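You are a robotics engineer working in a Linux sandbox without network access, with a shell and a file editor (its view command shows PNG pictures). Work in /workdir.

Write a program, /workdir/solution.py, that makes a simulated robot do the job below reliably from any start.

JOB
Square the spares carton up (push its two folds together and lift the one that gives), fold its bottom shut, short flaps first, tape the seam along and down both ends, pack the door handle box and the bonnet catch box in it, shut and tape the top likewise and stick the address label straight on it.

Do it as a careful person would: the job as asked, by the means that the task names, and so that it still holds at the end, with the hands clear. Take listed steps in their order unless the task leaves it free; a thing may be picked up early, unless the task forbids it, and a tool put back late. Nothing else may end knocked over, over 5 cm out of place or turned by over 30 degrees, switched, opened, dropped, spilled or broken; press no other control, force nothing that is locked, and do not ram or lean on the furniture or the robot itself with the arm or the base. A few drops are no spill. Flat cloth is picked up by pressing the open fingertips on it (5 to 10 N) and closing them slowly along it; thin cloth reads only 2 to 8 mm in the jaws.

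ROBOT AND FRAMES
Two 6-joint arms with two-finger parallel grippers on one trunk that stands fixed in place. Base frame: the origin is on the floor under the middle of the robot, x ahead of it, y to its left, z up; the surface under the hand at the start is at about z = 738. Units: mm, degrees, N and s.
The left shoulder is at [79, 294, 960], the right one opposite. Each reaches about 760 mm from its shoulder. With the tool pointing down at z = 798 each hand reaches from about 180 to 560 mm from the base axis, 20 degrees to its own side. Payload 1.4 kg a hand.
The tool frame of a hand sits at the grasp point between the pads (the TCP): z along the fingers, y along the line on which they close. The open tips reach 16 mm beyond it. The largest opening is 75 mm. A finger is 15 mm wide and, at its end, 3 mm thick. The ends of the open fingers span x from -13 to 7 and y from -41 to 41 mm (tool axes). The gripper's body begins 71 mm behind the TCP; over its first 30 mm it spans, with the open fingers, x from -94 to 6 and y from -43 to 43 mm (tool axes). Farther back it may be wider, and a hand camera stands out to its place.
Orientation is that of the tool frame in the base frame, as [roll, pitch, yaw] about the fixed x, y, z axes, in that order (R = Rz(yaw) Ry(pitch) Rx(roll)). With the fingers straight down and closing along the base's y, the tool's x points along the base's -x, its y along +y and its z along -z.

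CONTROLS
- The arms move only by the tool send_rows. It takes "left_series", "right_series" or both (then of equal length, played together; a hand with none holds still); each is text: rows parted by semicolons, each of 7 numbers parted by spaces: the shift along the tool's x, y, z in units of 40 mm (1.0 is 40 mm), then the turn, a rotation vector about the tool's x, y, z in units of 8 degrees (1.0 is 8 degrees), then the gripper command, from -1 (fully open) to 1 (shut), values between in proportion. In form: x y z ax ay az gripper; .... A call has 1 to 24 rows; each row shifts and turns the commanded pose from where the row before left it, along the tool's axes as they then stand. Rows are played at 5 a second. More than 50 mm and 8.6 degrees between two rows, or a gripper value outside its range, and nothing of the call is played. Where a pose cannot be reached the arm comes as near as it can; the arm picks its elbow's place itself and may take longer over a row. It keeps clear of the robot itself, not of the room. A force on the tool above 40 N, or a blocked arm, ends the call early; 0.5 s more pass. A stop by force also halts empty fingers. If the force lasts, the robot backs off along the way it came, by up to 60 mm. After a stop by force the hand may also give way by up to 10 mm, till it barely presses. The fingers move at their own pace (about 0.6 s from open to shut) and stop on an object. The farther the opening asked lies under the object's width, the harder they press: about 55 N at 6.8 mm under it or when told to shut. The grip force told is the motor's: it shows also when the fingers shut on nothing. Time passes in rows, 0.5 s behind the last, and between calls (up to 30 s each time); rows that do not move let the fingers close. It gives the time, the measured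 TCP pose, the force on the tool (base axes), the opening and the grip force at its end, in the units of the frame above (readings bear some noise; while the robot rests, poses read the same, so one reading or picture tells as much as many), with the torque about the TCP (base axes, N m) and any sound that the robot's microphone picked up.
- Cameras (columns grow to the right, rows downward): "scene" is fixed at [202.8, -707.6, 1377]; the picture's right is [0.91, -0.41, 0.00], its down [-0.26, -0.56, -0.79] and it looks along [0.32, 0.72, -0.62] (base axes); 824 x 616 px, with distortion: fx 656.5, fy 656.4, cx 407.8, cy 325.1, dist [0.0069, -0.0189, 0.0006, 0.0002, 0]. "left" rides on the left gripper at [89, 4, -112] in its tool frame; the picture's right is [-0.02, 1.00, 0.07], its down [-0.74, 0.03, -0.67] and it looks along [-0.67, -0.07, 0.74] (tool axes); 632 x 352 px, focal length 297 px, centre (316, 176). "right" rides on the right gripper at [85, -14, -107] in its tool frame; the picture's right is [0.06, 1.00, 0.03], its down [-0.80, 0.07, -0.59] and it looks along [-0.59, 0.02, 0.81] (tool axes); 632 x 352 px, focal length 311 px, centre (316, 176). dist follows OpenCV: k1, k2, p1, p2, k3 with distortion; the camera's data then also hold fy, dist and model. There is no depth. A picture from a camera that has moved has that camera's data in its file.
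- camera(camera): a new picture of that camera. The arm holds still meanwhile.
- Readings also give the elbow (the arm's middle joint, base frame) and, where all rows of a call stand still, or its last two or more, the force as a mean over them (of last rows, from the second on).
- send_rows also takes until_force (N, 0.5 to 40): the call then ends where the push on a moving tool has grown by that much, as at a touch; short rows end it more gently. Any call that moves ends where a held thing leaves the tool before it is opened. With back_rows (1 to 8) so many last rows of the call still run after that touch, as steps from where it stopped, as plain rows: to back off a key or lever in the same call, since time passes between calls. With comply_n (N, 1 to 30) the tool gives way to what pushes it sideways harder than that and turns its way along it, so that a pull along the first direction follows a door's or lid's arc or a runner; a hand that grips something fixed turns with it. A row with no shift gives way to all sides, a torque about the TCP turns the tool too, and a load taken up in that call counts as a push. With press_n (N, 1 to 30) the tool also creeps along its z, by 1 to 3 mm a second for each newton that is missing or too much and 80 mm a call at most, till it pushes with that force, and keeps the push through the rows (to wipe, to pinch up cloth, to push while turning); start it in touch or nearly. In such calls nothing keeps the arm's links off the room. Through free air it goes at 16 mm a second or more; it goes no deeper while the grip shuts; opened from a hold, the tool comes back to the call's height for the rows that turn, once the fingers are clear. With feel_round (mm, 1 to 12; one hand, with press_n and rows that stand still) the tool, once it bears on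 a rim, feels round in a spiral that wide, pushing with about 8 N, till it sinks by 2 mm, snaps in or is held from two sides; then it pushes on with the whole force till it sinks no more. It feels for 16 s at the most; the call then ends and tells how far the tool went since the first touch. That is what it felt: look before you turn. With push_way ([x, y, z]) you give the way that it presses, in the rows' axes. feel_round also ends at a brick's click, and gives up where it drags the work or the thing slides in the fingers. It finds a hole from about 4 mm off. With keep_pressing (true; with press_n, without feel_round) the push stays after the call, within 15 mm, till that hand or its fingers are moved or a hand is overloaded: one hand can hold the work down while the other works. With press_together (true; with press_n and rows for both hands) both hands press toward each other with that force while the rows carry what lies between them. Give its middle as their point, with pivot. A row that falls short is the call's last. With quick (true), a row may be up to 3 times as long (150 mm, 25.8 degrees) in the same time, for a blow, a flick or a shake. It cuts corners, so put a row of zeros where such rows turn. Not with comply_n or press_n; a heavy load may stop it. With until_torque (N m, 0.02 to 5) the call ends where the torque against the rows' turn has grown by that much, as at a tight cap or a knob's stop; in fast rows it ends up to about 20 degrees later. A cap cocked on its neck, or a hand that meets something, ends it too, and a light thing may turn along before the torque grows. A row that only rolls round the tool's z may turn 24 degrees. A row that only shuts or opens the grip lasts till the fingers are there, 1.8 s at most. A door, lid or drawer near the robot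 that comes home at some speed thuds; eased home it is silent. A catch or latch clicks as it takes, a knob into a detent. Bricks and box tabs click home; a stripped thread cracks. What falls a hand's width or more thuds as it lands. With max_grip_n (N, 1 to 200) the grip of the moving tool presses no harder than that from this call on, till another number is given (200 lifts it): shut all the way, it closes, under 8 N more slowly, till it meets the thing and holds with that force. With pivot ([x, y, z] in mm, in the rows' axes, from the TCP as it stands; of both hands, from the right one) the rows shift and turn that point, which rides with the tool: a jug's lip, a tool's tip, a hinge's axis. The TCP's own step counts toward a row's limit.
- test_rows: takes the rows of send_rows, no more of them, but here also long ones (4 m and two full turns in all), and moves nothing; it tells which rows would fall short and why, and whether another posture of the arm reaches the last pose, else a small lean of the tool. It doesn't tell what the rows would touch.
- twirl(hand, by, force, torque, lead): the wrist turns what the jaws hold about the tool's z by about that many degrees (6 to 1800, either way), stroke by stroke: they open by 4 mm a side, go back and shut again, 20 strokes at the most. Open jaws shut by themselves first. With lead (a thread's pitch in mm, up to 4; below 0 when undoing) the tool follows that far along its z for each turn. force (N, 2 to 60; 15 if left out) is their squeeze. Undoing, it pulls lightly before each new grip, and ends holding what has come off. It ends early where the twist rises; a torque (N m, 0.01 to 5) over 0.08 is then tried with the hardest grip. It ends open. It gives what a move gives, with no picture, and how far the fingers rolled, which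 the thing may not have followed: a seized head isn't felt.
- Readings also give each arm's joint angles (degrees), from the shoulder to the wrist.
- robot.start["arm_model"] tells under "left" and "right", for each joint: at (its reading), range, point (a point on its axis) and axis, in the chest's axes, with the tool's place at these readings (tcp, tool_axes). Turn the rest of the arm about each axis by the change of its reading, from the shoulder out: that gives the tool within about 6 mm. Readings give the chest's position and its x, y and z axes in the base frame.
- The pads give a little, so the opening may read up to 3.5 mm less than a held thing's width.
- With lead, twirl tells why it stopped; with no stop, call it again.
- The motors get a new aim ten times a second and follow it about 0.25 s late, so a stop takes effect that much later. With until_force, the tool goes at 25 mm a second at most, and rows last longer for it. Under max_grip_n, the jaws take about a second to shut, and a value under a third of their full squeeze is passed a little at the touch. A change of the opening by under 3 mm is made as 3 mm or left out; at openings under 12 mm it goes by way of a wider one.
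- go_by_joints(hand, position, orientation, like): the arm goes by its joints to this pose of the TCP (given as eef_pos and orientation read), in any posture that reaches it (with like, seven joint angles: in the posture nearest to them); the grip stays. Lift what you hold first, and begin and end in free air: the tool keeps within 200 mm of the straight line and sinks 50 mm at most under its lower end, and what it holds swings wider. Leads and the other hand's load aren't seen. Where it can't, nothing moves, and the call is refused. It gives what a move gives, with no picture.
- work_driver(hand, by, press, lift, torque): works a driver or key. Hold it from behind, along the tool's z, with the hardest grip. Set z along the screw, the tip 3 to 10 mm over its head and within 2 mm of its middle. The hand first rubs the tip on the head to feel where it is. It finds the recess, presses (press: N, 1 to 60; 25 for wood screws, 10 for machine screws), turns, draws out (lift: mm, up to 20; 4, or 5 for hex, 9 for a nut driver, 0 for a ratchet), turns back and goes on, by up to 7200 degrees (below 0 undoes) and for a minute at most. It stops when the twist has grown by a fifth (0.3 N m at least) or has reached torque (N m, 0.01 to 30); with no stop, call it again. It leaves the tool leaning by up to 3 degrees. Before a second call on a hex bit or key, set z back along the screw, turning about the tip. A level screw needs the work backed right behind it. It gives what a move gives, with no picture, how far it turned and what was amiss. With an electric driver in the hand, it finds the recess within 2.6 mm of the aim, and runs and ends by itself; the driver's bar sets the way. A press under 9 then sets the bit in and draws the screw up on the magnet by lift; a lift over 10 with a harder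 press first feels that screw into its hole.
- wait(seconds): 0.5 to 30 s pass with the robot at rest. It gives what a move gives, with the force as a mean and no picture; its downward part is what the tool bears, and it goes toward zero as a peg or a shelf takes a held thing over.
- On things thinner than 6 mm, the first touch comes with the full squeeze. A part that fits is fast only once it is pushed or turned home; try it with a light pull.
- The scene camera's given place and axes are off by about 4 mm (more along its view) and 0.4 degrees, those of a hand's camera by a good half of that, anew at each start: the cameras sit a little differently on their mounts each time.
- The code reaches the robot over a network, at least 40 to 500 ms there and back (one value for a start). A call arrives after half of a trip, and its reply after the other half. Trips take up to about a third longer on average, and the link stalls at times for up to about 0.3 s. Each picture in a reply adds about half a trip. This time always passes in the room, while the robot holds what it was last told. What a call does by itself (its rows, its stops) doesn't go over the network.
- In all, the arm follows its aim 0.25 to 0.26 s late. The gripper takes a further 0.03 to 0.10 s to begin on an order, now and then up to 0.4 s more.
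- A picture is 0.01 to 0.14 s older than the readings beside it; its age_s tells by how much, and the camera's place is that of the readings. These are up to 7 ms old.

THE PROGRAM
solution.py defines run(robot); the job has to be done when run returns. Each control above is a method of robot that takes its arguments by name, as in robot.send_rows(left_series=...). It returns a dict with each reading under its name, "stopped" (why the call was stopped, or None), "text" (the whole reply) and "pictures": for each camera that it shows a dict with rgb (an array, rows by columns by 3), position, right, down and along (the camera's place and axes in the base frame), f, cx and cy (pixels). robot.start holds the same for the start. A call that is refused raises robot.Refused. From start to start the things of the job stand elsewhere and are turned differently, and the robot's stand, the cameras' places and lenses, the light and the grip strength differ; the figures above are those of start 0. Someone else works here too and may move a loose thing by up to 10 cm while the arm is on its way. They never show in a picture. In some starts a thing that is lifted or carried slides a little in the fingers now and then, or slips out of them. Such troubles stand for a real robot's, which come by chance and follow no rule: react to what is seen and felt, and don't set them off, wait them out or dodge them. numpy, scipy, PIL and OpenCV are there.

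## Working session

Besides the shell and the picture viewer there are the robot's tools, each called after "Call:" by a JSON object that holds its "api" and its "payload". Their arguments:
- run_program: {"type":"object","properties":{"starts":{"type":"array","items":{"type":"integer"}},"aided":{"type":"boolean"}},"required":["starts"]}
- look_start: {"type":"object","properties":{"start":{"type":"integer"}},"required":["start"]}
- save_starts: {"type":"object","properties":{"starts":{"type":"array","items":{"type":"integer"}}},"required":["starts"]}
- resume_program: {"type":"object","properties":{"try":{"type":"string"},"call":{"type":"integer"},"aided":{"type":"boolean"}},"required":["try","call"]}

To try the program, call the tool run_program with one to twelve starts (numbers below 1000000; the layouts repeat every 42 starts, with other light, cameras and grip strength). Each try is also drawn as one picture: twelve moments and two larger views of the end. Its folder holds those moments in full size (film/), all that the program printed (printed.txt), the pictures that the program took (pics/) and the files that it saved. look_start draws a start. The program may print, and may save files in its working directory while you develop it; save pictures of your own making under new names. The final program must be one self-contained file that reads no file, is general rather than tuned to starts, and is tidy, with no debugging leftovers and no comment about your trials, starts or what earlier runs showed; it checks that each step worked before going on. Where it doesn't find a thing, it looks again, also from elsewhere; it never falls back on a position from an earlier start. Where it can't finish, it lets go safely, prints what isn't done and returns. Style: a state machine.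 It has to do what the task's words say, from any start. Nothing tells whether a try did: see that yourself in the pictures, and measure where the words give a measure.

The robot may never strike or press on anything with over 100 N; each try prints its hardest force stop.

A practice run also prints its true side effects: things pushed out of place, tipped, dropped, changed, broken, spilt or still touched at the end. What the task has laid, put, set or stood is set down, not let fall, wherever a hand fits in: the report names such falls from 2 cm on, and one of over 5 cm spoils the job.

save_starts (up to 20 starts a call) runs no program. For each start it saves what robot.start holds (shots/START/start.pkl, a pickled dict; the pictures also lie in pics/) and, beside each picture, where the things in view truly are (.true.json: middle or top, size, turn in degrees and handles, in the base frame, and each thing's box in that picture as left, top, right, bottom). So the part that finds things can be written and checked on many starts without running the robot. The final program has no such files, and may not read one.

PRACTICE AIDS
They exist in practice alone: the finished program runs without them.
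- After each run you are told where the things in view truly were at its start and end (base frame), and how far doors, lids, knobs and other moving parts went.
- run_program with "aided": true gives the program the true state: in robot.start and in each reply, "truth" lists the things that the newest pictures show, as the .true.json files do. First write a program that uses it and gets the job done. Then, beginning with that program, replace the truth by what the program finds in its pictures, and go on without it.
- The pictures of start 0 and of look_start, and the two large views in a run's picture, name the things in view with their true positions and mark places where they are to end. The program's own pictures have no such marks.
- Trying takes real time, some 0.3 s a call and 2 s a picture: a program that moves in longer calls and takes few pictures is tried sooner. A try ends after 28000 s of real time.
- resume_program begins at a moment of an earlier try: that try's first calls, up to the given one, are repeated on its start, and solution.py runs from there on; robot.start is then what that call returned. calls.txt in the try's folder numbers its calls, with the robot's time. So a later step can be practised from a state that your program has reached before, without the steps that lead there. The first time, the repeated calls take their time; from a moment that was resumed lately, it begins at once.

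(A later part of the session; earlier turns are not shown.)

```bash
cd /workdir && ls && wc -l src/*.py
```

```text
b.sh
c.sh
exp
mk.py
o.sh
p.sh
pics
runs
shots
solution.py
src
start0
tools
v
z.sh
    90 src/dev0.py
   170 src/dev1.py
   273 src/eyes.py
    51 src/hooks.py
    49 src/hooks2.py
   699 src/job.py
   217 src/kin.py
   144 src/kin0.py
   181 src/kin_old.py
   322 src/rig.py
   442 src/things.py
   229 src/ways.py
  2867 total
```

```bash
cd /workdir && cat src/job.py | head -520
```

```text
# ---------------------------------------------------------------- looking and handling

HOME = {"left": vec(-50, -5, 95, 80, 0, 0), "right": vec(36, -18, 108, 80, 0, 0)}
REST = {"left": vec(-35, -38, 108, 85, 0, 0), "right": vec(-5, -38, 108, 85, 0, 0)}
FOLDED = vec(0, -55, 112, 85, 0, 0)
UNSEEN_ROOM = [block(np.eye(4), (0, -1500, 0), (1500, 1500, 855)),
               block(level(158, 321, 0, -38), (0, 0, 0), (1500, 900, 2500)),
               block(np.eye(4), (520, -1500, 0), (1500, 1500, 1040)),
               block(np.eye(4), (290, -1500, 0), (1500, -400, 1040))]
SURVEY = {"left": [(330, 170), (560, 100), (420, -130)],
          "right": [(300, 250), (560, 100), (420, -130), (450, -560), (190, -520)]}
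# Where the carton stands (x, y, yaw) for each piece of work, so that both arms reach well.
STANDS = {"short": (378, -70, -72), "long": (390, -70, -39), "tape": (412, -100, -41),
          "turn": (400, -85, -55), "pack": (385, -35, -50)}


def spread_out(postures, count):
    """Picks postures that differ most, in the order of a short round trip."""
    scaled = postures / postures.std(0)
    distance = np.linalg.norm(scaled[:, None] - scaled, axis=-1)
    picked = [0]
    while len(picked) < count:
        picked.append(distance[picked].min(0).argmax())
    trip = [picked.pop()]
    while picked:
        trip.append(min(picked, key=lambda i: np.linalg.norm(postures[i] - postures[trip[-1]])))
        picked.remove(trip[-1])
    return postures[trip]


def patch(low, high):
    """Points that cover a rectangle just above the bench."""
    return np.mgrid[low[0]:high[0]:9j, low[1]:high[1]:7j, 20:21].reshape(3, -1).T


def room_for(points, frames, blocks):
    """For each frame, how far the points, given in that frame, stay from the blocks."""
    return gaps_to_blocks((apply(frames, points), 0), blocks).min(-1)


def effort(start, goals):
    """A measure, in mm, of the way from a pose on the bench to each of some others."""
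    turn = np.degrees(np.arccos(np.clip(goals[..., :3, 0] @ start[:3, 0], -1, 1)))
    return np.linalg.norm(goals[..., :3, 3] - start[:3, 3], axis=-1) + 2 * turn


def from_above(frames, grips):
    """For each frame and grip, the poses over the grip and at it."""
    at = frames[..., None, :, :] @ grips
    return np.stack([pose(65 * Z) @ at, at], -3)


class Worker:
    """Knows where the things are, and handles them."""

    def __init__(self, robot):
        self.rig = Rig(robot)
        self.eyes, self.arms = Eyes(self.rig), self.rig.arms
        self.carton, self.gun, self.feeder = Carton(), Gun(), Feeder()
        self.boxes = [SmallBox("door handle box", "red", 128.0, (.346, .276)),
                      SmallBox("bonnet catch box", "blue", 84.0, (.611, .447))]
        self.bench = self.leaflet = None
        self.packed = []

    def things(self, *but):
        """The things that stand on the bench."""
        away = [*but, *self.packed, *[arm.thing for arm in self.arms.values()]]
        return [thing for thing in (self.carton, self.gun, self.feeder, self.leaflet, *self.boxes)
                if thing not in away]

    def blocks(self, *but):
        return [part for thing in self.things(*but) for part in thing.blocks()]

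    def room(self, *but):
        return self.bench.blocks() + self.blocks(*but) if self.leaflet else UNSEEN_ROOM

    def rest(self, hand):
        self.rig.travel(hand, link_frames(hand, REST[hand])[-1], self.room())

    def travel(self, hand, goal):
        try:
            self.rig.travel(hand, goal, self.room())
        except NoRoom:
            if self.arms[other_hand(hand)].busy:
                raise
            self.rest(other_hand(hand))
            self.rig.travel(hand, goal, self.room())

    def plan(self, hand, make, options, but=(), **demands):
        """The best of a hand's ways; the things named in but may be touched."""
        return make(*self.rig.choose(hand, make, options, self.room(*but), **demands))

    def plan_both(self, make, options, cost):
        """The best ways of both hands at the carton, with the hands brought to their start."""
        ways, other = {}, None
        for hand in HANDS:
            ways[hand] = self.plan(hand, partial(make, hand), options, [self.carton],
                                   cost=partial(cost, hand), other=other)
            other = arm_balls(hand, joints_for(hand, poses_of(ways[hand]))[0], 0)
        return ways

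    def begin(self, ways, **openings):
        self.rig.jaws(**dict.fromkeys(ways, 0) | openings)
        for hand, way in ways.items():
            self.travel(hand, way[0])
        for hand, way in ways.items():
            if apart(self.arms[hand].aim, poses_of(way)[0])[0] > 1:
                self.rig.travel(hand, way[0], self.room())

    def along(self, ways, first, last, step=8):
        self.rig.follow(step, 5, **{hand: way[first:last] for hand, way in ways.items()})

    def look_over(self, thing, hands, attempt=0):
        views = []
        for hand in hands:
            toward = unit((BASE[hand] - thing.middle) * (1, 1, 0))
            place = (thing.middle + Z * (330 + 25 * attempt)
                     + rot(Z, 55 * attempt * (-1) ** attempt) @ toward * thing.stand_off)
            try:
                views += self.eyes.look_at(hand, thing.middle, place, self.room(),
                                           thing.frame[:3, 0] * (thing is self.gun))
            except NoRoom:
                continue
        return views + (self.eyes.look("scene") if thing is self.carton or attempt else [])

    def find_in(self, views, thing, reach=170):
        alike = [other for other in self.things(thing) if other in (self.gun, self.feeder)
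                 and (thing is not self.carton or other is self.gun)]
        return thing.follow([view.without(alike) for view in views], self.bench, reach,
                            self.bench.beyond() + [part for other in alike for part in other.blocks()])

    def locate(self, thing, hands=HANDS):
        """Looks where a thing is now; if it is not seen, it looks again from elsewhere."""
        for attempt, reach in enumerate((170, 250, 500, 700)):
            views = self.look_over(thing, hands, attempt)
            if views and self.find_in(views, thing, reach):
                return views
        raise Trouble(f"the {thing.name} was not found")

    def pick(self, hand, thing, grip, views):
        """Takes a thing that the views have just shown, after a last look from above it."""
        rig, seen_at = self.rig, thing.frame
        rig.jaws(**{hand: min(thing.girth + 26, 75)})
        self.travel(hand, shifted(seen_at @ grip, 65 * Z))
        rig.settle(hand)
        last = self.eyes.look(hand)
        if not self.find_in(last, thing) or effort(seen_at, thing.frame) > 25:
            raise Trouble(f"the {thing.name} is no longer where it was")
        self.find_in(views + last, thing)
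        rig.go(10, **{hand: thing.frame @ grip})
        rig.settle(hand)
        for _ in range(2):
            rig.jaws(thing.squeeze, **{hand: 0})
        self.arms[hand].take(thing, grip)
        if self.arms[hand].holds:
            rig.go(8, **{hand: shifted(thing.frame @ grip, thing.lift * Z)})
        if not self.arms[hand].holds:
            raise Trouble(f"the {thing.name} is not in the jaws as it should be")

    def put_down(self, hand, goal):
        rig, arm = self.rig, self.arms[hand]
        thing, at = arm.thing, goal @ arm.grip
        if arm.aim[2, 3] > at[2, 3] + 30:
            self.travel(hand, shifted(at, 60 * Z))
        rig.go(10, **{hand: shifted(at, 15 * Z)})
        rig.settle(hand)
        rig.go(5, **{hand: (at, -Z * thing.weight)})
        thing.put(goal)
        arm.take(None)
        arm.push = NO_PUSH
        rig.jaws(**{hand: min(thing.girth + 20, 75)})
        rig.go(12, **{hand: shifted(at, 65 * Z)})

    def grip_room(self, hand, thing, frames, grips, *but):
        """The room that each grip has on the thing in each frame."""
        return self.rig.rate(hand, from_above(frames, grips), self.room(thing, *but),
                             min(thing.girth + 26, 75))

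    def carry(self, thing, hands, grips, goals, views):
        """Carries a thing to the first of the goals that a hand can take it to, if there is one."""
        for hand in hands:
            here = self.grip_room(hand, thing, thing.frame, grips)
            usable = here > min(6, max(here.max() - 1, -1))
            for goal in goals if usable.any() else ():
                room = np.minimum(self.grip_room(hand, thing, goal, grips[usable]), 10)
                if room.max() > 2:
                    self.pick(hand, thing, grips[usable][room.argmax()], views)
                    self.put_down(hand, goal)
                    return True
        return False

    def draw_nearer(self, box, grips):
        """Draws a box by a fingertip on its top to where it can be gripped."""
        outline = patch(-box.size / 2, box.size / 2)
        span = range(-240, 241, 20)
        goals = self.bench.places(box.x + vec(*span), box.y + vec(*span), [box.yaw])
        goals = goals[room_for(outline, goals, self.bench.beyond()) > 10]
        gripped = np.max([self.grip_room(hand, box, goals, grips).max(1) for hand in HANDS], 0) > 14
        for goal in sorted(goals[gripped], key=partial(effort, box.frame)):
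            gaps = room_for(outline, np.linspace(box.frame, goal, 12), self.blocks(box))
            ends = [apply(frame, Z * (box.size[2] + 2)) for frame in (box.frame, goal)]
            for hand in HANDS if gaps.min() >= min(8, gaps[0] - 2) else ():
                try:
                    ways = {hand: self.plan(hand, partial(dragging_way, hand, ends, 3), DRAGGING, [box],
                                            cost=lambda pitch, roll: pitch / 4 + abs(roll) / 9)}
                except NoRoom:
                    continue
                self.begin(ways)
                return self.along(ways, 1, None)
        raise Trouble(f"the {box.name} is out of reach")

    def park(self, box, zones):
        """Puts a box outside some zones, where the left hand can take it up for packing."""
        outline = patch(-box.size / 2, box.size / 2)
        with_fingers = patch(-box.size / 2 - 20 * Y, box.size / 2 + 20 * Y)
        grips = box_grips(box, (0, 15, 30, 45))
        for _ in range(4):
            views = self.locate(box, [min(HANDS, key=lambda h: np.linalg.norm(BASE[h] - box.middle))])
            goals = self.bench.places(range(200, 620, 20), range(-100, 420, 20), range(0, 360, 20))
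            goals = goals[room_for(outline, goals, zones + self.bench.beyond()) > 8]
            goals = goals[room_for(with_fingers, goals, self.blocks(box)) > 8]
            handy = self.grip_room("left", box, goals, box_grips(box), self.carton).max(1) > 9
            order = np.argsort(effort(box.frame, goals) - 1000 * handy)
            if self.carry(box, HANDS, grips, goals[order][:300], views):
                return
            self.draw_nearer(box, grips)
        raise Trouble(f"the {box.name} could not be moved")

    def stand_for(self, work):
        """Where the carton is to stand for some work, and the ground that this work takes."""
        x, y, yaw = STANDS[work]
        ground = ((-118, -170), (118, 135)) if work == "turn" else ((-122, -92), (122, 92))
        frames = self.bench.places(range(x - 20, x + 70, 5), range(y - 130, y + 40, 10), [yaw])
        inside = np.minimum(apply(inv(self.bench.frame), frames[:, :3, 3])[:, 0], 92)
        clear = np.minimum(room_for(patch(*ground), frames, self.blocks(self.carton, *self.boxes)), 5)
        off = np.linalg.norm((frames[:, :2, 3] - (x, y)) * (1, 0.5), axis=1)
        frame = frames[np.argmax(3 * (inside + clear) - off)]
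        return frame, block(frame, (*ground[0], 0), (*ground[1], 100))

    def slide(self, goal):
        """Slides the standing carton between the fingertips, and looks where it has got to."""
        for _ in range(3):
            if effort(self.carton.frame, goal) < 20:
                return
            ways = self.plan_both(partial(sliding_way, self.carton, goal), CLAMPING,
                                  lambda hand, side, tilt, lean: abs(abs(lean) - 25) / 3)
            self.begin(ways)
            self.along(ways, 1, 4)
            self.rig.steer({hand: way[3] for hand, way in ways.items()}, goal[:3, 0])
            self.carton.put(goal)
            self.along(ways, 4, None)
            self.locate(self.carton)
        if effort(self.carton.frame, goal) > 35:
            raise Trouble("the carton does not slide where it should")

    def crease(self, sides, force, seconds):
        """Folds two opposite flaps in, one after the other."""
        def make(hand, *option):
            hinge = self.carton.hinge(sides[HANDS.index(hand)])
            return [station for folder in HANDS
                    for station in creasing_way(hinge, force, hand != folder, *option)]

        ways = self.plan_both(make, CREASING, lambda hand, side, tilt, lean: 0.6 * abs(lean))
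        half = len(ways["left"]) // 2
        self.begin(ways)
        for side, first in zip(sides, (0, half)):
            self.along(ways, first, first + CREASED, 6)
            self.rig.wait(seconds)
            setattr(self.carton, side, 50.0)
            self.along(ways, first + CREASED, first + half, 12)

    def shift_gun(self, goals, views):
        """Turns the gun, just off the bench, to the nearest of some poses."""
        gun, outline = self.gun, patch((-154, -63), (154, 62))
        others = self.blocks(gun)
        least = min(10, room_for(outline, gun.frame, others) - 5)
        goals = [goal for goal in sorted(goals, key=partial(effort, gun.frame))[:200] if all(
            room_for(outline, blend(gun.frame, goal, t), others) > least for t in np.linspace(0, .9, 8))]
        grips = np.array([gun_grip(*grip) for grip in ((-1, 24), (1, 15), (1, 30), (-1, 5), (1, 0), (1, 42))])
        if not self.carry(gun, ["right"], grips, goals, views):
            raise Trouble("there is no room to turn the tape gun")

    def back_off(self):
        """Eases all pushes, draws the hands clear and sets down what they still hold."""
        rig = self.rig
        for hand, arm in self.arms.items():
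            if arm.thing and not arm.holds:
                below = arm.place @ inv(arm.grip)
                arm.thing.put(self.bench.at(*below[:2, 3], heading(below[:3, 0])))
                arm.take(None)
            with suppress(Trouble):
                rig.swing(hand, [arm.read_joints + arm.offsets])
                if not arm.thing and arm.width > arm.opening + 1:
                    rig.jaws(**{hand: min(arm.width + 15, 75)})
            ways = np.array([[shifted(arm.aim, 70 * unit(up * Z - back * arm.aim[:3, 2]))]
                             for up, back in ((0, 1), (1, 1), (1, 0))])
            room = rig.rate(hand, ways, self.room(), arm.width, arm.held,
                            self.arms[other_hand(hand)].balls())
            with suppress(Trouble):
                rig.go(10, **{hand: ways[room.argmax(), 0]})
            rig.realign(hand)
        for hand, arm in self.arms.items():
            if arm.thing:
                self.put_down(hand, arm.thing.frame)


def box_grips(box, pitches=(6, 0, 12)):
    return np.array([box_grip(box, side, pitch) for pitch in pitches for side in EITHER])


# ---------------------------------------------------------------- the job

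class Job(Worker):
    """The state machine: each state does a step, checks it, and names the next state."""

    def __init__(self, robot):
        super().__init__(robot)
        self.views, self.features, self.gun_place = [], [], None

    def come_home(self):
        for hand, arm in self.arms.items():
            drawn_in = FOLDED if hand == "left" and arm.joints[0] > 0 else HOME[hand]
            arm.opening = 0
            self.rig.swing(hand, [np.r_[yaw, drawn_in[1:]] for yaw in (arm.joints[0], HOME[hand][0])]
                           + [HOME[hand]])
        return "survey"

    def look_around(self):
        """Takes pictures of the bench from many postures of each arm."""
        def keep(views):
            self.views += views
            self.features += [features_of(view) for view in views]

        rig, eyes, random = self.rig, self.eyes, self.eyes.random
        keep(eyes.look(*CAMERAS))
        for hand in HANDS[::-1]:
            marked = [vec(500, -200, 820)]
            for view, (rays, _) in zip(self.views, self.features):
                rays = rays @ view.place[:3, :3].T
                marked += list(view.place[:3, 3] + rays * (820 - view.place[2, 3]) / rays[:, 2:])
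            middle = np.median([p for p in marked if 250 < p[0] < 950 and -750 < p[1] < 300], 0)
            middle = 0.7 * middle + 0.3 * vec(400, -80, 740)
            places = random.uniform((50, -500, 980), (500, 300, 1280), (15000, 3))
            places = places[np.abs(np.linalg.norm(places - middle, axis=1) - 510) < 210]
            targets = middle + random.uniform(-70, 70, places.shape)
            for q in spread_out(eyes.viewpoints(hand, targets, places, UNSEEN_ROOM)[0], 18):
                rig.travel(hand, link_frames(hand, q)[-1], UNSEEN_ROOM)
                keep(eyes.look(hand))
            for x, y in SURVEY[hand]:
                target = vec(x, y, 760)
                place = target + 370 * Z + 150 * unit(BASE[hand] - target) * (x > 200)
                keep(eyes.look_at(hand, target, place, UNSEEN_ROOM))
            rig.travel(hand, link_frames(hand, HOME[hand])[-1], UNSEEN_ROOM)

    def survey(self):
        """Calibrates the arms and finds the bench and all that is on it."""
        def find(thing, views, **steps):
            thing.search(views, 700, taken)
            if self.bench:
                thing.put(self.bench.at(thing.x, thing.y, thing.yaw))
            thing.refine(thing.clearest(views, 16), x=7, y=7, yaw=4, **steps)
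            if thing.likeness(thing.clearest(views, 3)) < thing.sure:
                raise Trouble(f"the {thing.name} was not found")

        self.look_around()
        spots = self.eyes.calibrate(self.views, self.features)
        views, taken, self.bench = self.views[-47:], [], None
        find(self.carton, views, z=6)
        self.bench = Bench(views, self.carton.z)
        taken += self.bench.beyond()
        for thing in (self.gun, self.feeder):
            find(thing, views, z=6)
            taken += thing.blocks()
        self.bench.level_with([self.carton, self.gun, self.feeder])
        views = [view.without([self.gun, self.feeder]) for view in views]
        for box in self.boxes:
            find(box, views, length=8)
        self.leaflet, self.gun_place = Leaflet(spots, self.bench), self.gun.frame
        self.views, self.features = [], []
        return "lay_out"

    def squares_at(self, frame, margin):
        """Whether the flat carton can be squared and stood up from a pose."""
        carton, room = copy.copy(self.carton), self.room(self.carton, *self.boxes)
        carton.put(frame)
        tube = copy.copy(carton)
        tube.open_to(85)
        steps = [(hand, partial(squaring_way, carton, hand), SQUARING) for hand in HANDS]
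        steps.append(("left", partial(standing_way, tube, self.stand_for("short")[0]), STANDING))
        return room_for(patch((-205, -60), (205, 60)), frame, self.bench.beyond()) > 10 and all(
            self.rig.rate(hand, np.array([poses_of(make(*o)) for o in itertools.product(*options)]),
                          room, 20).max() > margin for hand, make, options in steps)

    def lay_out(self):
        """Clears the boxes off the work place and draws the flat carton to where both hands reach."""
        carton, outline = self.carton, patch((-182, -127), (182, 127))
        fixed = self.blocks(carton, *self.boxes)
        goals = self.bench.places(range(380, 500, 20), range(-330, -80, 30), range(-110, -79, 10))
        goals = [(carton.frame, 9)] + [(goal, 18) for goal in
                                       sorted(goals, key=partial(effort, carton.frame))]
        for (goal, margin), bow in itertools.product(goals, (0, 40, 80)):
            path = np.array([shifted(blend(carton.frame, goal, t),
                                     -bow * min(1, 5 * t, 5 - 5 * t) * self.bench.frame[:3, 0])
                             for t in np.linspace(0, 1, 16)])
            gaps = room_for(outline, path, fixed)
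            if gaps.min() >= min(10, gaps[0] - 3) and self.squares_at(goal, margin):
                break
        else:
            raise Trouble("there is no room to square the carton")
        zones = [block(frame, (-182, -127, 0), (182, 127, 100)) for frame in path[1:] if margin > 9]
        zones += [block(goal, (-240, -30, 0), (240, 30, 100))]
        zones += [self.stand_for(work)[1] for work in STANDS]
        for box in sorted(self.boxes, key=lambda box: box.x):
            if room_for(patch(-box.size / 2, box.size / 2), box.frame, zones) < 0:
                self.park(box, zones)
        seen_at = carton.frame
        self.locate(carton)
        if effort(seen_at, carton.frame) > 20:
            return "lay_out"
        if margin == 9:
            return "square"
        path = [frame for frame in path if apart(frame, path[0])[1] < 55]
        spread = rot(Z, -heading(path[len(path) // 2][:3, 0])) @ Y * 95
        ways = self.plan_both(
            lambda hand, *option: dragging_way(
                hand, [apply(frame, 13 * Z - OUTWARD[hand] * spread) for frame in path], 4, *option),
            DRAGGING, lambda hand, pitch, roll: pitch / 4 + abs(roll) / 9)
        self.begin(ways)
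        self.along(ways, 1, None)
        carton.put(path[-1])
        self.locate(carton)
        return "lay_out"

    def square(self):
        """Pushes the folds together, lifts the one that gives and folds it well past square."""
        carton = self.carton
        ways = self.plan_both(
            partial(squaring_way, carton), SQUARING, lambda hand, side, tilt, twist:
            abs(tilt - (48 if hand == "left" else 39)) + abs(twist + 15 * OUTWARD[hand]) / 5)
        self.begin(ways, right=10)
        self.along(ways, 1, 3)
        self.along(ways, 3, 5, 4)
        self.along(ways, 5, 9)
        if self.arms["right"].place[2, 3] < carton.z + 55:
            self.along(ways, 1, 2)
            raise Trouble("the fold did not give")
        self.along(ways, 9, OVERFOLDED)
        self.rig.wait(10)
        self.along(ways, OVERFOLDED, None, 10)
        carton.open_to(85.0)
        self.locate(carton)
        if carton.skew < 72:
            raise Trouble("the carton did not stay square")
        return "stand_up"

    def stand_up(self):
        """Stands the tube on its top flaps, so that its bottom is uppermost."""
        carton, rig, goal = self.carton, self.rig, self.stand_for("short")[0]
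        ways = {"left": self.plan("left", partial(standing_way, carton, goal), STANDING, [carton],
                                  cost=lambda side, lean: abs(lean + 35) / 3, opening=40)}
        self.rest("right")
        self.begin(ways, left=60)
        self.along(ways, 1, 2, 12)
        self.arms["left"].opening = 20
        self.along(ways, 2, 3)
        rig.jaws(left=0)
        if not 1 < self.arms["left"].width < 9:
            raise Trouble("the flap is not in the jaws")
        self.along(ways, 3, -1, 12)
        carton.lying = False
        carton.put(goal)
        rig.jaws(left=45)
        self.along(ways, -1, None, 12)
        self.locate(carton)
        return "fold_short"

    def fold_short(self):
        """Folds the short flaps in, so far that they stay down."""
        carton = self.carton
        self.slide(self.stand_for("short")[0])
        if min(carton.left, carton.right) < 25:
            self.crease(("left", "right"), 5.5, 1)
            self.locate(carton)
            if min(carton.left, carton.right) < 25:
                raise Trouble("a short flap did not fold")
        ways = self.plan_both(lambda hand, *option: overfolding_way(carton.hinge(hand), *option),
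                              (EITHER, (16, 21, 26)), lambda hand, side, tilt: tilt)
        self.begin(ways)
        self.along(ways, 1, 7)
        self.rig.wait(14)
        self.along(ways, 7, None, 10)
        carton.left = carton.right = 85.0
        self.locate(carton)
        if min(carton.left, carton.right) < 66:
            raise Trouble("the short flaps do not stay down")
        return "fold_long"

    def fold_long(self):
        """Folds the long flaps in over the short ones."""
        carton, rig = self.carton, self.rig
        self.slide(self.stand_for("long")[0])
        if carton.back < 28:
            hinge = carton.hinge("back")
            ways = {"left": self.plan("left", partial(tucking_way, hinge), [(-60, -52, -68)], [carton]),
                    "right": self.plan("right", partial(pinning_way, hinge), [(18, 24)], [carton])}
            self.begin(ways, left=40, right=75)
            self.along(ways, 1, 2, 12)
            rig.jaws(left=0)
            rig.go(8, right=ways["right"][2])
            rig.follow(8, 4, left=ways["left"][2:5])
            rig.wait(10)
            rig.go(left=ways["left"][5])
            rig.jaws(left=40)
            rig.go(12, left=ways["left"][6], right=ways["right"][0])
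            carton.back = 35.0
            self.locate(carton)
        self.crease(("back", "front"), 7.5, 10)
        self.locate(carton)
```

```bash
cd /workdir && sed -n 520,700p src/job.py
```

```text
        self.locate(carton)
        if min(carton.back, carton.front) < 42:
            raise Trouble("the long flaps do not stay down")
        return "take_gun"

    def take_gun(self):
        """Places the carton for taping and takes the gun up, which may have to be turned first."""
        gun, grips = self.gun, TAPING_GRIP[None]
        self.slide(self.stand_for("tape")[0])
        views = self.locate(gun, ["right"])
        if self.grip_room("right", gun, gun.frame, grips) > 4:
            self.pick("right", gun, TAPING_GRIP, views)
            return "tape"
        goals = self.bench.places(range(240, 520, 20), range(-700, -340, 20), range(-30, 100, 5))
        zones = [block(self.stand_for(work)[0], (-200, -170, 0), (200, 135, 100)) for work in STANDS]
        goals = goals[room_for(patch((-100, -63), (154, 62)), goals, zones + self.bench.beyond()) > 0]
        self.shift_gun(goals[self.grip_room("right", gun, goals, grips)[:, 0] > 12], views)
        return "take_gun"

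    def sight_roller(self):
        """Looks how the gun now sits in the jaws."""
        arm = self.arms["right"]
        held, arm.held = HeldGun(arm.place, arm.grip), ()
        seen = held.sight(*self.eyes.look("left"))
        arm.take(self.gun, held.grip if seen else arm.grip)
        if not seen or abs(held.slid) > 25 or abs(held.swung) > 9:
            raise Trouble("the tape gun has shifted in the jaws")

    def tape(self):
        """Holds the flaps shut and tapes up the far end, along the seam and down the near end."""
        carton, rig, gun_hand = self.carton, self.rig, self.arms["right"]

        def stations(path):
            return taping_way(carton.top, gun_hand.grip, path)

        self.locate(carton, ["left"])
        shut = {"left": self.plan("left", partial(shutting_way, carton.top), [(40, 34, 28)], [carton],
                                  opening=70)}
        self.begin(shut, left=70)
        rig.go(12, right=shifted(gun_hand.aim, 40 * Z))
        self.travel("right", stations(TAPE_APPROACH)[0])
        rig.settle("right")
        self.sight_roller()
        self.along(shut, 1, 5)
        if self.arms["left"].lag[2] < -20:
            raise Trouble("the flaps do not shut")
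        ajar, carton.back, carton.front = carton.back, 90.0, 90.0
        rig.track("right", stations(TAPE_APPROACH[1:]))
        rig.sounds = ""
        rig.track("right", stations(TAPE_UP))
        self.eyes.look("left", "scene")
        if "rip" not in rig.sounds:
            carton.back = carton.front = ajar
            raise Trouble("the tape did not take")
        self.along(shut, 5, None, 12)
        self.rest("left")
        rig.track("right", stations(TAPE_ALONG))
        press = {"left": self.plan("left", partial(pressing_way, carton.top, (15, 15), 15), PRESSING,
                                   [carton], cost=lambda bearing, tilt, roll: tilt / 3,
                                   other=gun_hand.sweeps(stations(TAPE_DOWN[::4] + TAPE_CUT)))}
        self.begin(press)
        self.along(press, 1, None)
        self.eyes.look("left", "scene")
        rig.track("right", stations(TAPE_DOWN + TAPE_CUT))
        rig.follow(10, 4, right=stations(TAPE_LEAVE))
        rig.follow(12, left=press["left"][::-1])
        self.rest("left")
        self.put_down("right", self.gun.frame)
        return "check_tape"

    def check_tape(self):
        self.locate(self.carton)
        return "label" if self.packed else "turn"

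    def turn(self):
        """Turns the carton over on to its taped bottom."""
        carton = self.carton
        self.slide(self.stand_for("turn")[0])
        ways = self.plan_both(partial(turning_way, carton), CLAMPING,
                              lambda hand, side, tilt, lean: abs(abs(lean) - 30) / 2)
        self.begin(ways)
        self.along(ways, 1, 8)
        self.along(ways, 8, None)
        carton.put(carton.frame @ pose(30 * Y))
        carton.lower = 90
        carton.right = carton.back = carton.left = carton.front = 0.0
        self.locate(carton)
        return "pack"

    def pack(self):
        """Puts the next box into the carton."""
        carton, rig, box = self.carton, self.rig, self.boxes[len(self.packed)]
        stand, ground = self.stand_for("pack")
        self.slide(stand)
        self.rest("right")
        views, grips = self.locate(box, ["left"]), box_grips(box)
        room = np.minimum(self.grip_room("left", box, box.frame, grips), 7)
        if room.max() < 2:
            self.park(box, [ground])
            return "pack"
        way = self.plan("left", partial(packing_way, carton, box, EITHER[len(self.packed)]), PACKING,
                        [carton], cost=lambda end, pitch, lean: (pitch + abs(lean)) / 3, opening=box.girth)
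        self.pick("left", box, grips[room.argmax()], views)
        self.travel("left", way[0])
        rig.settle("left")
        rig.follow(10, 5, left=way[1:])
        box.put(way[-1] @ inv(self.arms["left"].grip))
        self.arms["left"].take(None)
        rig.jaws(left=self.arms["left"].width + 10)
        rig.follow(12, 5, left=way[::-1])
        self.packed.append(box)
        self.locate(carton)
        return "pack" if len(self.packed) < len(self.boxes) else "fold_short"

    def label(self):
        """Peels the label off the feeder, lays it along the seam and presses it on."""
        carton, rig, feeder = self.carton, self.rig, self.feeder
        self.locate(feeder, ["left"])
        self.rest("right")

        def make(side, pitch, slant):
            grip = label_grip(side, pitch, slant)
            return peeling_way(feeder, grip) + labelling_way(carton.top, grip, 1, 1)

        way = self.plan("left", make, (EITHER, (22, 30), (0, -20, 20, -35, 35)), opening=20,
                        cost=lambda side, pitch, slant: pitch + abs(slant) / 2)
        self.begin({"left": way}, left=30)
        rig.go(8, left=way[1])
        rig.settle("left")
        rig.go(6, left=way[2])
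        rig.jaws(left=0)
        rig.follow(6, left=way[3:7])
        self.arms["left"].held = [(0, 0, 60, 45), (0, 0, 100, 45)]
        self.eyes.look("left")
        self.travel("left", way[7])
        rig.settle("left")
        rig.follow(5, left=way[8:10])
        self.arms["left"].held = ()
        for along, across in ((40, 35), (0, 35), (-45, 35)):
            dab = {"right": self.plan("right", partial(pressing_way, carton.top, (along, across), 8),
                                      PRESSING, [carton], other=self.arms["left"].balls())}
            self.begin(dab)
            self.along(dab, 1, None)
            if along == 40:
                rig.jaws(left=10)
                rig.go(5, left=way[10])
                self.rest("left")
            rig.follow(12, right=dab["right"][::-1])
        self.locate(carton)
        return "clear"

    def clear(self):
        """Puts the gun back as it was found and takes the hands away."""
        views = self.locate(self.gun, ["right"])
        if np.any(np.array(apart(self.gun.frame, self.gun_place)) > (25, 12)):
            self.shift_gun([self.gun_place], views)
            return "clear"
        for hand in HANDS:
            self.rest(hand)
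        return None

    def run(self):
        state, visits = "come_home", Counter()
        while state:
            visits[state, len(self.packed)] += 1
            try:
                state = self.step(state)
            except Trouble as trouble:
                print("TROUBLE", state, trouble)
                if not any(w in str(trouble) for w in ("left the tool", "no longer", "shifted")) or max(visits.values()) > 4:
                    raise
                self.back_off()
                state = {"tape": "take_gun"}.get(state, state)

    def step(self, state):
        return getattr(self, state)()


def run(robot):
    Job(robot).run()
```

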